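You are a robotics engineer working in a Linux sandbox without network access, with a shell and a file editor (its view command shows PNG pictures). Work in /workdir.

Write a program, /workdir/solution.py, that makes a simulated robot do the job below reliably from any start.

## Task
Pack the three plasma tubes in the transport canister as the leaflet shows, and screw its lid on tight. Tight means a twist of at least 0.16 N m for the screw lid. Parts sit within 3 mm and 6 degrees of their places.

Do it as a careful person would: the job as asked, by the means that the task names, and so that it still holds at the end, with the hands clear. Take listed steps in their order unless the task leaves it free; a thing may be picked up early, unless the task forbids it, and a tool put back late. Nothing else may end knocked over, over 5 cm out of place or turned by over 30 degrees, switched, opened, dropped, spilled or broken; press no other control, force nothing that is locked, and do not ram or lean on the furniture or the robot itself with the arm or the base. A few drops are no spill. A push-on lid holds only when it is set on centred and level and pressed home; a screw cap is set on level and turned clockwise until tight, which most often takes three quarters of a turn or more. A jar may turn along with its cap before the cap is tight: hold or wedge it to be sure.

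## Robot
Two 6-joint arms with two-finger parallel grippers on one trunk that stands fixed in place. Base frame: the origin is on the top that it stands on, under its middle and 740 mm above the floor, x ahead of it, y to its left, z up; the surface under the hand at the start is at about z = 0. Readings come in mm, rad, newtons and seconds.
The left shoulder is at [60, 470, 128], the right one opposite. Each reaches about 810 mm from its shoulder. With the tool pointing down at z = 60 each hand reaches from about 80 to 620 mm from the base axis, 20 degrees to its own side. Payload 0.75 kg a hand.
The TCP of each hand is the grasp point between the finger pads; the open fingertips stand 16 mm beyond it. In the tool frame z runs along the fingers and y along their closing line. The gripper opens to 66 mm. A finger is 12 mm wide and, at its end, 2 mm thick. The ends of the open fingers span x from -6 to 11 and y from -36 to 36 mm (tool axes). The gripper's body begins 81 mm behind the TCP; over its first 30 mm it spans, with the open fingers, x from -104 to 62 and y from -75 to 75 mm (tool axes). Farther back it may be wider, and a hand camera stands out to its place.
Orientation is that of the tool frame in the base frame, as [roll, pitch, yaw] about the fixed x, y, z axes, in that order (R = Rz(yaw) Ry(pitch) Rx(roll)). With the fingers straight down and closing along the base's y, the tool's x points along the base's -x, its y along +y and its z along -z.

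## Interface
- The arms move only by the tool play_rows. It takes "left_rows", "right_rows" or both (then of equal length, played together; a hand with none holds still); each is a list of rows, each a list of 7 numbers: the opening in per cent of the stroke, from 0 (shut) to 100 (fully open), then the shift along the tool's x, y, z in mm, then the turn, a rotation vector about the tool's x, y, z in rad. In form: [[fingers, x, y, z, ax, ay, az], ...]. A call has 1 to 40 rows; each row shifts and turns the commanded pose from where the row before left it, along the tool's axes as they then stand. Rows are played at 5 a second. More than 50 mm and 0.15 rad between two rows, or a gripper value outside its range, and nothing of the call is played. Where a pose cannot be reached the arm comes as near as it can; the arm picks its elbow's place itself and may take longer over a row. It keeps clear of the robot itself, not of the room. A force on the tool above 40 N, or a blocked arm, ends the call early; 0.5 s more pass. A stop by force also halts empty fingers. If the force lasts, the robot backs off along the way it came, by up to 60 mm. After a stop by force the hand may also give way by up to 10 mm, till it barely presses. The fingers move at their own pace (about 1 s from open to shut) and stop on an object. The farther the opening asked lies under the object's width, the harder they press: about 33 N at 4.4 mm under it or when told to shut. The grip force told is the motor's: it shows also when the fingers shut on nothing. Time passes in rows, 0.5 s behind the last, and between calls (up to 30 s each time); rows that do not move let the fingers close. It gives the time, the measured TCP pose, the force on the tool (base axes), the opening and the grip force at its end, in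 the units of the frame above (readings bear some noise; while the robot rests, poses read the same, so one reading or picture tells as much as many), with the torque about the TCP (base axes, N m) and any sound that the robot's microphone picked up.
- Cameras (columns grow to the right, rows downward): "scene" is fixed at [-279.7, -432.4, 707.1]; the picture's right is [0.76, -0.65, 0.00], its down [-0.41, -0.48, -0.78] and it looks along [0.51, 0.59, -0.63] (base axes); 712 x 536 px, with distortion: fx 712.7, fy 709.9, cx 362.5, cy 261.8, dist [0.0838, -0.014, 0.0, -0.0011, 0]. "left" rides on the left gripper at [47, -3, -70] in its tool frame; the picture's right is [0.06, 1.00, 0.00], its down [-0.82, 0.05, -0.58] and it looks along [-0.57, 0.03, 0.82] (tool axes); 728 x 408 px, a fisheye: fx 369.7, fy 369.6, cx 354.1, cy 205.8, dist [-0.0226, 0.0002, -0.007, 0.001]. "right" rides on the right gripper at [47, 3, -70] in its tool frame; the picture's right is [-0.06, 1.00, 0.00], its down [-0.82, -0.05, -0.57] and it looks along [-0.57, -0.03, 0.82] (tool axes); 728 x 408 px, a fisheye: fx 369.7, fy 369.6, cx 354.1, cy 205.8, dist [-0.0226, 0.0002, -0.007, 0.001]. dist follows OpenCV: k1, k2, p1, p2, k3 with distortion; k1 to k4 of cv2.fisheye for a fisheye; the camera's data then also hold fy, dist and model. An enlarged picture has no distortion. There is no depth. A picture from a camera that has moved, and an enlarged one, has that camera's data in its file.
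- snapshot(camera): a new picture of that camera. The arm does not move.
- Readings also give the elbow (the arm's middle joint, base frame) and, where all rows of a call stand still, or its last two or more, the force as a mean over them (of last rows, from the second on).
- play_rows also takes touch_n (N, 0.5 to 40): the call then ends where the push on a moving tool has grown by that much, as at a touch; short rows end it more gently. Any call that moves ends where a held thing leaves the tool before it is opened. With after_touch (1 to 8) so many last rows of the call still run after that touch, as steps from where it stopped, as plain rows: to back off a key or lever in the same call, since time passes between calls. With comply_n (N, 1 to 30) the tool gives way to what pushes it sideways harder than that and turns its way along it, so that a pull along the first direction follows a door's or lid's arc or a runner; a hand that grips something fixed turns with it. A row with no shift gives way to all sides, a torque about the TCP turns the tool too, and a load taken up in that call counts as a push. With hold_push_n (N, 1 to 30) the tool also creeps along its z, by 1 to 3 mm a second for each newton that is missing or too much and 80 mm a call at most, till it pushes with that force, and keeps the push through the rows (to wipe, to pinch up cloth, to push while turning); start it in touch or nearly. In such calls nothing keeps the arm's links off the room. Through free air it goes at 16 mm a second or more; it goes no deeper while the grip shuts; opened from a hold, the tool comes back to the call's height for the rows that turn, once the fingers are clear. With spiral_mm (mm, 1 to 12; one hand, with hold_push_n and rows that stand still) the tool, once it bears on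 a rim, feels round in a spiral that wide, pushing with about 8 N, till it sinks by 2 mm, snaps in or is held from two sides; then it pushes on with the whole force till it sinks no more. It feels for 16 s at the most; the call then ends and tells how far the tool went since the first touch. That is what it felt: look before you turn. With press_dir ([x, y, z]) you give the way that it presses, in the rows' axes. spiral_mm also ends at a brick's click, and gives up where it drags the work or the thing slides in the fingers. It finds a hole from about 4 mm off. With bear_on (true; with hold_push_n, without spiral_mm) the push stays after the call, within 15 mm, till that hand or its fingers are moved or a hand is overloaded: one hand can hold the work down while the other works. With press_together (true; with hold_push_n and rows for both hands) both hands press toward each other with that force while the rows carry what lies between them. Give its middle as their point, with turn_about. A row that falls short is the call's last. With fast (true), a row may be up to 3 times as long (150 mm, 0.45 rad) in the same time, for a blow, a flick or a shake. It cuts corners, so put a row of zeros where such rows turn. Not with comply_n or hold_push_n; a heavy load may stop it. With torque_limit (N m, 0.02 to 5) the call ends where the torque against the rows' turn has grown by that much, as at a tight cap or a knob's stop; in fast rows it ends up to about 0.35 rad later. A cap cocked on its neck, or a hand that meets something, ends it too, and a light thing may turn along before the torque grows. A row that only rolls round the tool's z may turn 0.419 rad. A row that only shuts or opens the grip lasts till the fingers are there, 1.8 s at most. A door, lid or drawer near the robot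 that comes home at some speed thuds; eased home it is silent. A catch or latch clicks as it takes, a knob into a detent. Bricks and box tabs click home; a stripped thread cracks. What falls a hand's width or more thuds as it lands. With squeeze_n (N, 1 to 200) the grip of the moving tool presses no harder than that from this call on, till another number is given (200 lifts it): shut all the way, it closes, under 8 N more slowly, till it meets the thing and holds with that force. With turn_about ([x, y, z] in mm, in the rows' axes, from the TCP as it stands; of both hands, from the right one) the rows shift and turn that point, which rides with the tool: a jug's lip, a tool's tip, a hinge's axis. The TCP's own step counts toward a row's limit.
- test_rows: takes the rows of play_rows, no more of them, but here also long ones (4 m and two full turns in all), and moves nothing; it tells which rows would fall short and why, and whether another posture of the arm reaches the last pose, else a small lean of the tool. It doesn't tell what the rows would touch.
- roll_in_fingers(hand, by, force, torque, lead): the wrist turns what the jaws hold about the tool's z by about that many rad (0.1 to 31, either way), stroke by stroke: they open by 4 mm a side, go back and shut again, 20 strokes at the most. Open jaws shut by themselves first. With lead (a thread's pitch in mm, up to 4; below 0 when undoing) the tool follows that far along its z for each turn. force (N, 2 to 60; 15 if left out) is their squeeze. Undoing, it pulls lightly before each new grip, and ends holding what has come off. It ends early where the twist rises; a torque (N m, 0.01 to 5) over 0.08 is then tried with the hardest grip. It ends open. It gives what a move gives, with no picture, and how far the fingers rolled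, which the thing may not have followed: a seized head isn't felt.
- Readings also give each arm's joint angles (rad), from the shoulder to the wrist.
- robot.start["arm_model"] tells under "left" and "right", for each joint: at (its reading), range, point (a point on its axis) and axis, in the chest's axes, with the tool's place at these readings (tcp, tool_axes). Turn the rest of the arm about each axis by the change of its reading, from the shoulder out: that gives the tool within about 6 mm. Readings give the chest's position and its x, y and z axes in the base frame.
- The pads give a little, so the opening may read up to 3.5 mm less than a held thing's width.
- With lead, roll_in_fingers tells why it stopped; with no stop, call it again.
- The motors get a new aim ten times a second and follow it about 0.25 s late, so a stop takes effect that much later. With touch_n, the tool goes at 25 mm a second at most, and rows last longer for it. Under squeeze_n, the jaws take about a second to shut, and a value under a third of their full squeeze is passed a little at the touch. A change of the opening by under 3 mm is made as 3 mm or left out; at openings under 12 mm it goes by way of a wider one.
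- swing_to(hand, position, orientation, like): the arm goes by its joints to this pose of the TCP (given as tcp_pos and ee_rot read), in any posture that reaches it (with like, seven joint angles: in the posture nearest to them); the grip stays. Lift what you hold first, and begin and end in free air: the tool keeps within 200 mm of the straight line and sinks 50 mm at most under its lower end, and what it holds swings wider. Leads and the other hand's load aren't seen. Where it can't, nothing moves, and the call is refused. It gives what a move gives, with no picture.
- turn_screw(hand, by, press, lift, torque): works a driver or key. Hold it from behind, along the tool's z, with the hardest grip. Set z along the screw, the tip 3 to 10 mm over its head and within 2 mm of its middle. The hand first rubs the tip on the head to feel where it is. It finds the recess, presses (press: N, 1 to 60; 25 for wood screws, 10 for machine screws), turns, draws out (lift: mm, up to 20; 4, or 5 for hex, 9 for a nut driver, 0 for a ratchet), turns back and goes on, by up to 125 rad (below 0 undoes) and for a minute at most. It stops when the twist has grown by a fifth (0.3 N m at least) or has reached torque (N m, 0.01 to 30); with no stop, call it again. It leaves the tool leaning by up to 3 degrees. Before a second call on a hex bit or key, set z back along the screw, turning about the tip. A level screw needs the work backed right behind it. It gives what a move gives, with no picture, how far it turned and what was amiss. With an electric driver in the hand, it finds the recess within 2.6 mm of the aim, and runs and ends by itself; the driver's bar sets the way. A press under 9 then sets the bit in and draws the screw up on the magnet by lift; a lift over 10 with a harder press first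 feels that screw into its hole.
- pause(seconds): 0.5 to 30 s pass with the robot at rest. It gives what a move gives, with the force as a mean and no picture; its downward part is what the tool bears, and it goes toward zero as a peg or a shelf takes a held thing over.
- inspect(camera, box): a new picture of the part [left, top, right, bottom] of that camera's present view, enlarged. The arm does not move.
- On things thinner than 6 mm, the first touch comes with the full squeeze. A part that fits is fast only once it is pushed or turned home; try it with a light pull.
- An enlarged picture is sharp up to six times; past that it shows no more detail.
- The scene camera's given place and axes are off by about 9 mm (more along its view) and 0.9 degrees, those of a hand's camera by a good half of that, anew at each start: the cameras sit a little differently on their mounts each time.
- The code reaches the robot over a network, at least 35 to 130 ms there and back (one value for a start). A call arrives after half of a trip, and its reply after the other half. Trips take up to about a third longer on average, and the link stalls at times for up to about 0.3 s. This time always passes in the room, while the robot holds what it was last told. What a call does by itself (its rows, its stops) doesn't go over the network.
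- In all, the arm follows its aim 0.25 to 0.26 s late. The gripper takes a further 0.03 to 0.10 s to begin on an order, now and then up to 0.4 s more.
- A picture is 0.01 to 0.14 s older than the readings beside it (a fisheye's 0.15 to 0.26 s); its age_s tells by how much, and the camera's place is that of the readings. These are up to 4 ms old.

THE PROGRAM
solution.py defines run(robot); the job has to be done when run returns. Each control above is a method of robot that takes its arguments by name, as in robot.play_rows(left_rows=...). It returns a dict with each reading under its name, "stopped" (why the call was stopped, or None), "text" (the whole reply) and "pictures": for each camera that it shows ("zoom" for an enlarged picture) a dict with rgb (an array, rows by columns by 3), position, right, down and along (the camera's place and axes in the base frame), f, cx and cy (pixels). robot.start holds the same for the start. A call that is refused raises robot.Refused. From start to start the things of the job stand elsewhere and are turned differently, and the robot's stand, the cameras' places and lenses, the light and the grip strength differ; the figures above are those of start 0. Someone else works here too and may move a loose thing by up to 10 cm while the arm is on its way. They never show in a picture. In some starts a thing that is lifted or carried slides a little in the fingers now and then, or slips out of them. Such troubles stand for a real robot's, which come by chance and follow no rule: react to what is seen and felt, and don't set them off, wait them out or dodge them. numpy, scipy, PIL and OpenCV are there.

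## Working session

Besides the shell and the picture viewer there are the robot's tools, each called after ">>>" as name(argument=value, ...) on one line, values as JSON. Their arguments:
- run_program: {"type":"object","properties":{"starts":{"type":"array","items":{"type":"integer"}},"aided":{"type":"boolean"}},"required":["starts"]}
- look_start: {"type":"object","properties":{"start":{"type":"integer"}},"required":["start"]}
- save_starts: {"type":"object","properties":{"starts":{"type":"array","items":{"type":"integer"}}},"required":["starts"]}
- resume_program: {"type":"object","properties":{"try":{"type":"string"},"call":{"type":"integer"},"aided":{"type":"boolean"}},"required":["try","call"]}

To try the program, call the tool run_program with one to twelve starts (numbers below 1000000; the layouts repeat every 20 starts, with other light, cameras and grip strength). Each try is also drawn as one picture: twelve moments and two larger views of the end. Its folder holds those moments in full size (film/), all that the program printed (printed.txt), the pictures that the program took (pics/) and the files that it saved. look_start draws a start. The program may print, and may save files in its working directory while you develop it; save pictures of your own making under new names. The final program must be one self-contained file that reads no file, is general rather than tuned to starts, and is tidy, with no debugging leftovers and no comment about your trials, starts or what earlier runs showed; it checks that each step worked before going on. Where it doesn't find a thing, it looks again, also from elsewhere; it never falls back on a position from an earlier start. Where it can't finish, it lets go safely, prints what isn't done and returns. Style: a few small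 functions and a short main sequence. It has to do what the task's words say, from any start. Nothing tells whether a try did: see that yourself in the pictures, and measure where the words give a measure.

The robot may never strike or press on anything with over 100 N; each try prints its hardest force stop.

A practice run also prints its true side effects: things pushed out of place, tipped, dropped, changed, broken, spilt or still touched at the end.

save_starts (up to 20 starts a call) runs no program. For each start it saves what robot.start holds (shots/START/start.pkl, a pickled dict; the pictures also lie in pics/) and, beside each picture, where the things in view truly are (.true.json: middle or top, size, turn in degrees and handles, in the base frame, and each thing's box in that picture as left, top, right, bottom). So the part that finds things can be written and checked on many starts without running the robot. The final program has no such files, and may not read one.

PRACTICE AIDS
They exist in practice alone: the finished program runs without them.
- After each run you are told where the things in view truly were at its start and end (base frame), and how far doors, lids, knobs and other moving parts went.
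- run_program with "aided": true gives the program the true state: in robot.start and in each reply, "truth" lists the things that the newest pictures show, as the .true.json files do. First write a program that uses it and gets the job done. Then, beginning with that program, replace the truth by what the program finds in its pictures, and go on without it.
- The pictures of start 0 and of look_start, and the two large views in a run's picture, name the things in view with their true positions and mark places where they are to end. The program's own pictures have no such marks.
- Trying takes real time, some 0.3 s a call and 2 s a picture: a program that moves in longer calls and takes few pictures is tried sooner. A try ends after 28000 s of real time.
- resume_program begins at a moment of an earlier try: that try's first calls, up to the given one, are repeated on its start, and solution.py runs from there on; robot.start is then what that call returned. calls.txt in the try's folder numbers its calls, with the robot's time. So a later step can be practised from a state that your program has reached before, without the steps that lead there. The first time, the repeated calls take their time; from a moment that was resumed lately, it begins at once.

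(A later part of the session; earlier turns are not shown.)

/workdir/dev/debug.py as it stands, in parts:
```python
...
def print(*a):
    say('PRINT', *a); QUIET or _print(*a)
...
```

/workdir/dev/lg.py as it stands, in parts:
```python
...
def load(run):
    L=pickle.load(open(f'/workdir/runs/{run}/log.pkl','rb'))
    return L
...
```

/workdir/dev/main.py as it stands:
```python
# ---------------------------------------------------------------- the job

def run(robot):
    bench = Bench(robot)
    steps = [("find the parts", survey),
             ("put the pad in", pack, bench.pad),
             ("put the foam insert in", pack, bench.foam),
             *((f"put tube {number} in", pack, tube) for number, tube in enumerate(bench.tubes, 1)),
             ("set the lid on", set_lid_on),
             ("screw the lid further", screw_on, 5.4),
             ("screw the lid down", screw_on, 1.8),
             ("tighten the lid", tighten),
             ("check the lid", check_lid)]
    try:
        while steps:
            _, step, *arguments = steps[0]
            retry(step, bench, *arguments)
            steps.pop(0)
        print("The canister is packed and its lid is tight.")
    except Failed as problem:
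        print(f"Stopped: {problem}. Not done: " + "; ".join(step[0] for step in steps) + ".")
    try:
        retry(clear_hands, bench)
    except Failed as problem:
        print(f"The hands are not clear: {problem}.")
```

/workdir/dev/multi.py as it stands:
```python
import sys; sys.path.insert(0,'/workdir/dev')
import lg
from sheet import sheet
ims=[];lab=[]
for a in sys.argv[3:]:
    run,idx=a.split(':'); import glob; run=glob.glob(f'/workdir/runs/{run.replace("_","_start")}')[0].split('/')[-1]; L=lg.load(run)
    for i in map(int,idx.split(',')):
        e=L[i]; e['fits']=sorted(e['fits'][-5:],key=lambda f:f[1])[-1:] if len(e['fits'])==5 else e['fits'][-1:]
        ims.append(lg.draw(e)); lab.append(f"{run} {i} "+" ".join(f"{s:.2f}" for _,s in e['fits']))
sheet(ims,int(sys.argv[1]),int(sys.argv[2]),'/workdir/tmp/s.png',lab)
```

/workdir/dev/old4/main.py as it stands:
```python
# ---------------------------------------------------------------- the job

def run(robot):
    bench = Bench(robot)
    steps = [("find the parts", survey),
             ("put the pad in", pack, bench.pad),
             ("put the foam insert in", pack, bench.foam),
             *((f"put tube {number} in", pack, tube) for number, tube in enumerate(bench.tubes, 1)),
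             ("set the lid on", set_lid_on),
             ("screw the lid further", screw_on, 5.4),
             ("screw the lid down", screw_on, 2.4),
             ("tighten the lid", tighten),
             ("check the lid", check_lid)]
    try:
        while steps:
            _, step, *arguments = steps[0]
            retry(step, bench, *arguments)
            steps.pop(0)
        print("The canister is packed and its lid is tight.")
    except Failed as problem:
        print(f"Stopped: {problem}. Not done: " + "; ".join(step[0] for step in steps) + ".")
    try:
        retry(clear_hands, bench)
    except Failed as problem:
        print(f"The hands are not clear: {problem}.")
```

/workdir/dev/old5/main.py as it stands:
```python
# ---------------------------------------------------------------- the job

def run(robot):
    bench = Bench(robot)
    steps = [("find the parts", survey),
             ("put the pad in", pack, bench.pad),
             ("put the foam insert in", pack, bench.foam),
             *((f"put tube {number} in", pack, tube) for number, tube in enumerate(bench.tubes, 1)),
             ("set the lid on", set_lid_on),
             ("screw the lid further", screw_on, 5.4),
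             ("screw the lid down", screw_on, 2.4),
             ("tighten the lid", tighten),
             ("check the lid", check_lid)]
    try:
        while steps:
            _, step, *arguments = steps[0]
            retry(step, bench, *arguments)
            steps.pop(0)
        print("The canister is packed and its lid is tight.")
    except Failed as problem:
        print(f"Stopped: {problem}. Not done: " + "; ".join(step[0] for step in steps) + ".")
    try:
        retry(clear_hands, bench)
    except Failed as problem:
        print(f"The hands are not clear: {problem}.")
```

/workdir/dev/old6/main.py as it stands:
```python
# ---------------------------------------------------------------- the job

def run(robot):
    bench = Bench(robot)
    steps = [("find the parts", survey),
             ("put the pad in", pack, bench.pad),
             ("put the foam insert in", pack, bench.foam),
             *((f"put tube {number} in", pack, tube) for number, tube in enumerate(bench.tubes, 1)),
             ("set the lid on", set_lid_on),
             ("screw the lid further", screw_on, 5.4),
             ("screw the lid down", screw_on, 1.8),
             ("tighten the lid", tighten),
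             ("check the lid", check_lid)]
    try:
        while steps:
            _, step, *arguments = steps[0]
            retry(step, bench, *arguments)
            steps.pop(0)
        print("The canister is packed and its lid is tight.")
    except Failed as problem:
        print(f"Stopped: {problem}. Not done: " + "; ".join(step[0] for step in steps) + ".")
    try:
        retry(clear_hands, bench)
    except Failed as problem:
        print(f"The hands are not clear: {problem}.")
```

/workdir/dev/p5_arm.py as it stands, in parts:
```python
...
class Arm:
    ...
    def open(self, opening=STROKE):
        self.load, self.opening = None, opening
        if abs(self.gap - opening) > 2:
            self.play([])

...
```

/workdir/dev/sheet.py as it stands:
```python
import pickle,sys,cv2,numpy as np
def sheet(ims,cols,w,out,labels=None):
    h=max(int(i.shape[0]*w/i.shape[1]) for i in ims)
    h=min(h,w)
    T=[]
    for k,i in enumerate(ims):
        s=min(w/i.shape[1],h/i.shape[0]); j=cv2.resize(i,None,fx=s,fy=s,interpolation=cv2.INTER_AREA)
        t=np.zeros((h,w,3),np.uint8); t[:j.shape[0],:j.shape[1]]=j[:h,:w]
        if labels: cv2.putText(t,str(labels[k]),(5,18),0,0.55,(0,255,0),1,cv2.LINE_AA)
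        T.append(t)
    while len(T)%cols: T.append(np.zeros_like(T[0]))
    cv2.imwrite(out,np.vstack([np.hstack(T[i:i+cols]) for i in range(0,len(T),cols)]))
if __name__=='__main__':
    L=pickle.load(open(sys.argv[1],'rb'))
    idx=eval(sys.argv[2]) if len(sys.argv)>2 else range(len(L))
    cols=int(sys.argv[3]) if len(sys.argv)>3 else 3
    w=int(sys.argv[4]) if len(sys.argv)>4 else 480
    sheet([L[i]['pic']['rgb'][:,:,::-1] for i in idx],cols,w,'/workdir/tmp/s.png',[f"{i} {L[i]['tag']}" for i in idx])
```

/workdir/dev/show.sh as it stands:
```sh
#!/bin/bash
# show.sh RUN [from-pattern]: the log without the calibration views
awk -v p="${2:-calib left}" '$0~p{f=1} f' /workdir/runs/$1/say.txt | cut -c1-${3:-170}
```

>>> run_program(starts=[1,3,6,9,14,19], aided=true)

```text
start 1: the program ran to its end; ended at 1116 s after 511 calls; force stops 0; side effects: none; picture: runs/053_start1/film.png
truly, at the start (base frame, mm): transport canister middle [171.0, -18.0, 31.0], turned -104.0 degrees; absorbent pad middle [112.0, 268.0, 18.0], turned -95.0 degrees; foam insert middle [234.0, 326.0, 25.0], turned 176.0 degrees; plasma tube middle [105.0, 199.0, 51.0], turned -95.0 degrees; plasma tube middle [145.0, 195.0, 51.0], turned -95.0 degrees; plasma tube middle [185.0, 192.0, 51.0], turned -95.0 degrees; screw lid middle [130.0, -248.0, 41.0], turned -73.0 degrees; canister leaflet middle [383.0, 17.0, 133.0], turned -93.0 degrees; lid board middle [126.0, -206.0, 7.0], turned -117.0 degrees; tube board middle [144.0, 235.0, 19.0], turned -95.0 degrees
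truly, at the end (base frame, mm): transport canister middle [176.0, -21.0, 31.0], turned -125.0 degrees; foam insert middle [176.0, -21.0, 45.0], turned 10.0 degrees; plasma tube middle [165.0, -17.0, 61.0], turned -129.0 degrees; screw lid middle [176.0, -21.0, 80.0], turned 87.0 degrees; tube board middle [144.0, 235.0, 19.0], turned -95.0 degrees; lid board middle [126.0, -206.0, 7.0], turned -117.0 degrees; canister leaflet middle [383.0, 17.0, 133.0], turned -93.0 degrees
the foam insert has left the fingers; looking in the canister
the foam insert is not in the canister; trying again
the tube has left the fingers; looking in the canister
the tube is not in the canister; trying again
the tube is not where it was; trying again
The lid has taken a twist of 0.48 N m.
The canister is packed and its lid is tight.

start 3: the program ran to its end; ended at 336 s after 149 calls; force stops 0; side effects: none; picture: runs/053_start3/film.png
truly, at the start (base frame, mm): transport canister middle [117.0, -16.0, 31.0], turned -97.0 degrees; absorbent pad middle [20.0, 264.0, 18.0], turned 94.0 degrees; foam insert middle [203.0, 276.0, 30.0], turned 45.0 degrees; plasma tube middle [63.0, 170.0, 51.0], turned -90.0 degrees; plasma tube middle [103.0, 170.0, 51.0], turned -90.0 degrees; plasma tube middle [143.0, 170.0, 51.0], turned -90.0 degrees; screw lid middle [160.0, -145.0, 38.0], turned -35.0 degrees; tube board middle [98.0, 210.0, 19.0], turned -90.0 degrees; canister leaflet middle [399.0, 15.0, 133.0], turned -106.0 degrees
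truly, at the end (base frame, mm): transport canister middle [118.0, -17.0, 31.0], turned -97.0 degrees; absorbent pad middle [118.0, -18.0, 12.0], turned 111.0 degrees; foam insert middle [270.0, 4.0, 23.0], turned 152.0 degrees; plasma tube middle [63.0, 170.0, 51.0], turned -90.0 degrees; plasma tube middle [103.0, 170.0, 51.0], turned -90.0 degrees; plasma tube middle [143.0, 170.0, 51.0], turned -90.0 degrees; screw lid middle [160.0, -145.0, 38.0], turned -35.0 degrees; tube board middle [98.0, 210.0, 19.0], turned -90.0 degrees; lid board middle [108.0, -186.0, 7.0], turned -123.0 degrees; canister leaflet middle [399.0, 15.0, 133.0], turned -106.0 degrees
the foam insert has left the fingers; looking in the canister
the foam insert is not in the canister; trying again
no hand gets at the foam insert; trying again
no hand gets at the foam insert; trying again
no hand gets at the foam insert; trying again
no hand gets at the foam insert; trying again
no hand gets at the foam insert; trying again
no hand gets at the foam insert; trying again
no hand gets at the foam insert; trying again
no hand gets at the foam insert; trying again
Stopped: no hand gets at the foam insert. Not done: put the foam insert in; put tube 1 in; put tube 2 in; put tube 3 in; set the lid on; screw the lid further; screw the lid down; tighten the lid; check the lid.

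start 6: the program ran to its end; ended at 1477 s after 671 calls; force stops 0; side effects: none; picture: runs/053_start6/film.png
truly, at the start (base frame, mm): transport canister middle [126.0, -59.0, 31.0], turned -69.0 degrees; absorbent pad middle [21.0, 148.0, 18.0], turned -151.0 degrees; foam insert middle [176.0, 286.0, 30.0], turned -25.0 degrees; plasma tube middle [76.0, 129.0, 51.0], turned -76.0 degrees; plasma tube middle [114.0, 138.0, 51.0], turned -76.0 degrees; plasma tube middle [153.0, 148.0, 51.0], turned -76.0 degrees; screw lid middle [93.0, -288.0, 37.0], turned 121.0 degrees; canister leaflet middle [390.0, -61.0, 133.0], turned -102.0 degrees; lid board middle [145.0, -246.0, 7.0], turned -94.0 degrees; tube board middle [100.0, 176.0, 19.0], turned -76.0 degrees
truly, at the end (base frame, mm): transport canister middle [126.0, -42.0, 31.0], turned -85.0 degrees; foam insert middle [126.0, -42.0, 45.0], turned -136.0 degrees; plasma tube middle [123.0, -54.0, 61.0], turned -67.0 degrees; plasma tube middle [138.0, -39.0, 61.0], turned 96.0 degrees; screw lid middle [126.0, -42.0, 80.0], turned -86.0 degrees; lid board middle [145.0, -246.0, 7.0], turned -94.0 degrees; tube board middle [100.0, 176.0, 19.0], turned -76.0 degrees; canister leaflet middle [390.0, -61.0, 133.0], turned -102.0 degrees
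the foam insert is not where it was; trying again
the foam insert has left the fingers; looking in the canister
the foam insert is not in the canister; trying again
the foam insert lies differently; trying again
the foam insert lies differently; trying again
the tube has left the fingers; looking in the canister
the tube is not in the canister; trying again
the tube is not where it was in the fingers; trying again
the tube is not in the canister; trying again
the tube is not where it was in the fingers; trying again
the tube is not in the canister; trying again
The lid has taken a twist of 0.37 N m.
The canister is packed and its lid is tight.

start 9: the program ran to its end; ended at 1080 s after 506 calls; force stops 0; side effects: none; picture: runs/053_start9/film.png
truly, at the start (base frame, mm): transport canister middle [193.0, -27.0, 31.0], turned -59.0 degrees; absorbent pad middle [131.0, 274.0, 16.0], turned -120.0 degrees; foam insert middle [206.0, 262.0, 32.0], turned 123.0 degrees; plasma tube middle [55.0, 168.0, 51.0], turned -104.0 degrees; plasma tube middle [94.0, 159.0, 51.0], turned -104.0 degrees; plasma tube middle [133.0, 149.0, 51.0], turned -104.0 degrees; screw lid middle [97.0, -212.0, 35.0], turned 167.0 degrees; canister leaflet middle [411.0, 51.0, 133.0], turned -80.0 degrees; lid board middle [180.0, -197.0, 7.0], turned -118.0 degrees; tube board middle [99.0, 199.0, 19.0], turned -104.0 degrees
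truly, at the end (base frame, mm): transport canister middle [190.0, -29.0, 31.0], turned -75.0 degrees; absorbent pad middle [190.0, -29.0, 12.0], turned -16.0 degrees; foam insert middle [190.0, -28.0, 45.0], turned 132.0 degrees; plasma tube middle [199.0, -20.0, 61.0], turned -109.0 degrees; screw lid middle [190.0, -29.0, 80.0], turned -58.0 degrees; lid board middle [180.0, -197.0, 7.0], turned -118.0 degrees; tube board middle [99.0, 199.0, 19.0], turned -104.0 degrees; canister leaflet middle [411.0, 51.0, 133.0], turned -80.0 degrees
the pad is not where it was; trying again
the foam insert has left the fingers; looking in the canister
the foam insert is not in the canister; trying again
the tube has left the fingers; looking in the canister
the tube is not in the canister; trying again
the canister is not where it was; trying again
The lid has taken a twist of 0.39 N m.
The canister is packed and its lid is tight.

start 14: the program ran to its end; ended at 700 s after 318 calls; force stops 0; side effects: none; picture: runs/053_start14/film.png
truly, at the start (base frame, mm): transport canister middle [146.0, 59.0, 31.0], turned -87.0 degrees; absorbent pad middle [33.0, 186.0, 17.0], turned 175.0 degrees; foam insert middle [168.0, 372.0, 25.0], turned -3.0 degrees; plasma tube middle [87.0, 193.0, 51.0], turned -84.0 degrees; plasma tube middle [127.0, 197.0, 51.0], turned -84.0 degrees; plasma tube middle [167.0, 201.0, 51.0], turned -84.0 degrees; screw lid middle [54.0, -89.0, 37.0], turned -166.0 degrees; tube board middle [118.0, 236.0, 19.0], turned -84.0 degrees
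truly, at the end (base frame, mm): transport canister middle [138.0, 31.0, 31.0], turned -87.0 degrees; foam insert middle [138.0, 31.0, 45.0], turned -143.0 degrees; plasma tube middle [87.0, 193.0, 51.0], turned -84.0 degrees; plasma tube middle [150.0, 33.0, 61.0], turned -84.0 degrees; plasma tube middle [288.0, 116.0, 7.0], turned -154.0 degrees; screw lid middle [54.0, -89.0, 37.0], turned -166.0 degrees; tube board middle [118.0, 236.0, 19.0], turned -84.0 degrees; lid board middle [62.0, -157.0, 7.0], turned -125.0 degrees
the left arm was stopped; trying again
the foam insert has left the fingers; looking in the canister
the foam insert is not in the canister; trying again
the tube has left the fingers; looking in the canister
the tube is not in the canister; trying again
no hand gets at the tube; trying again
no hand gets at the tube; trying again
no hand gets at the tube; trying again
no hand gets at the tube; trying again
no hand gets at the tube; trying again
no hand gets at the tube; trying again
no hand gets at the tube; trying again
no hand gets at the tube; trying again
Stopped: no hand gets at the tube. Not done: put tube 2 in; put tube 3 in; set the lid on; screw the lid further; screw the lid down; tighten the lid; check the lid.

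start 19: the program ran to its end; ended at 1070 s after 506 calls; force stops 0; side effects: none; picture: runs/053_start19/film.png
truly, at the start (base frame, mm): transport canister middle [134.0, 26.0, 31.0], turned -62.0 degrees; absorbent pad middle [7.0, 259.0, 16.0], turned 173.0 degrees; foam insert middle [200.0, 306.0, 25.0], turned 158.0 degrees; plasma tube middle [63.0, 170.0, 51.0], turned -90.0 degrees; plasma tube middle [103.0, 170.0, 51.0], turned -90.0 degrees; plasma tube middle [143.0, 170.0, 51.0], turned -90.0 degrees; screw lid middle [49.0, -191.0, 35.0], turned -135.0 degrees; canister leaflet middle [370.0, 83.0, 133.0], turned -95.0 degrees
truly, at the end (base frame, mm): transport canister middle [126.0, 22.0, 31.0], turned -78.0 degrees; foam insert middle [126.0, 22.0, 45.0], turned -179.0 degrees; screw lid middle [126.0, 22.0, 80.0], turned 1.0 degrees; tube board middle [98.0, 210.0, 19.0], turned -90.0 degrees; lid board middle [127.0, -142.0, 7.0], turned -98.0 degrees; canister leaflet middle [370.0, 83.0, 133.0], turned -95.0 degrees
the pad is not where it was; trying again
the foam insert has left the fingers; looking in the canister
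the foam insert is not in the canister; trying again
the tube has left the fingers; looking in the canister
the tube is not in the canister; trying again
The lid has taken a twist of 0.38 N m.
The canister is packed and its lid is tight.
```

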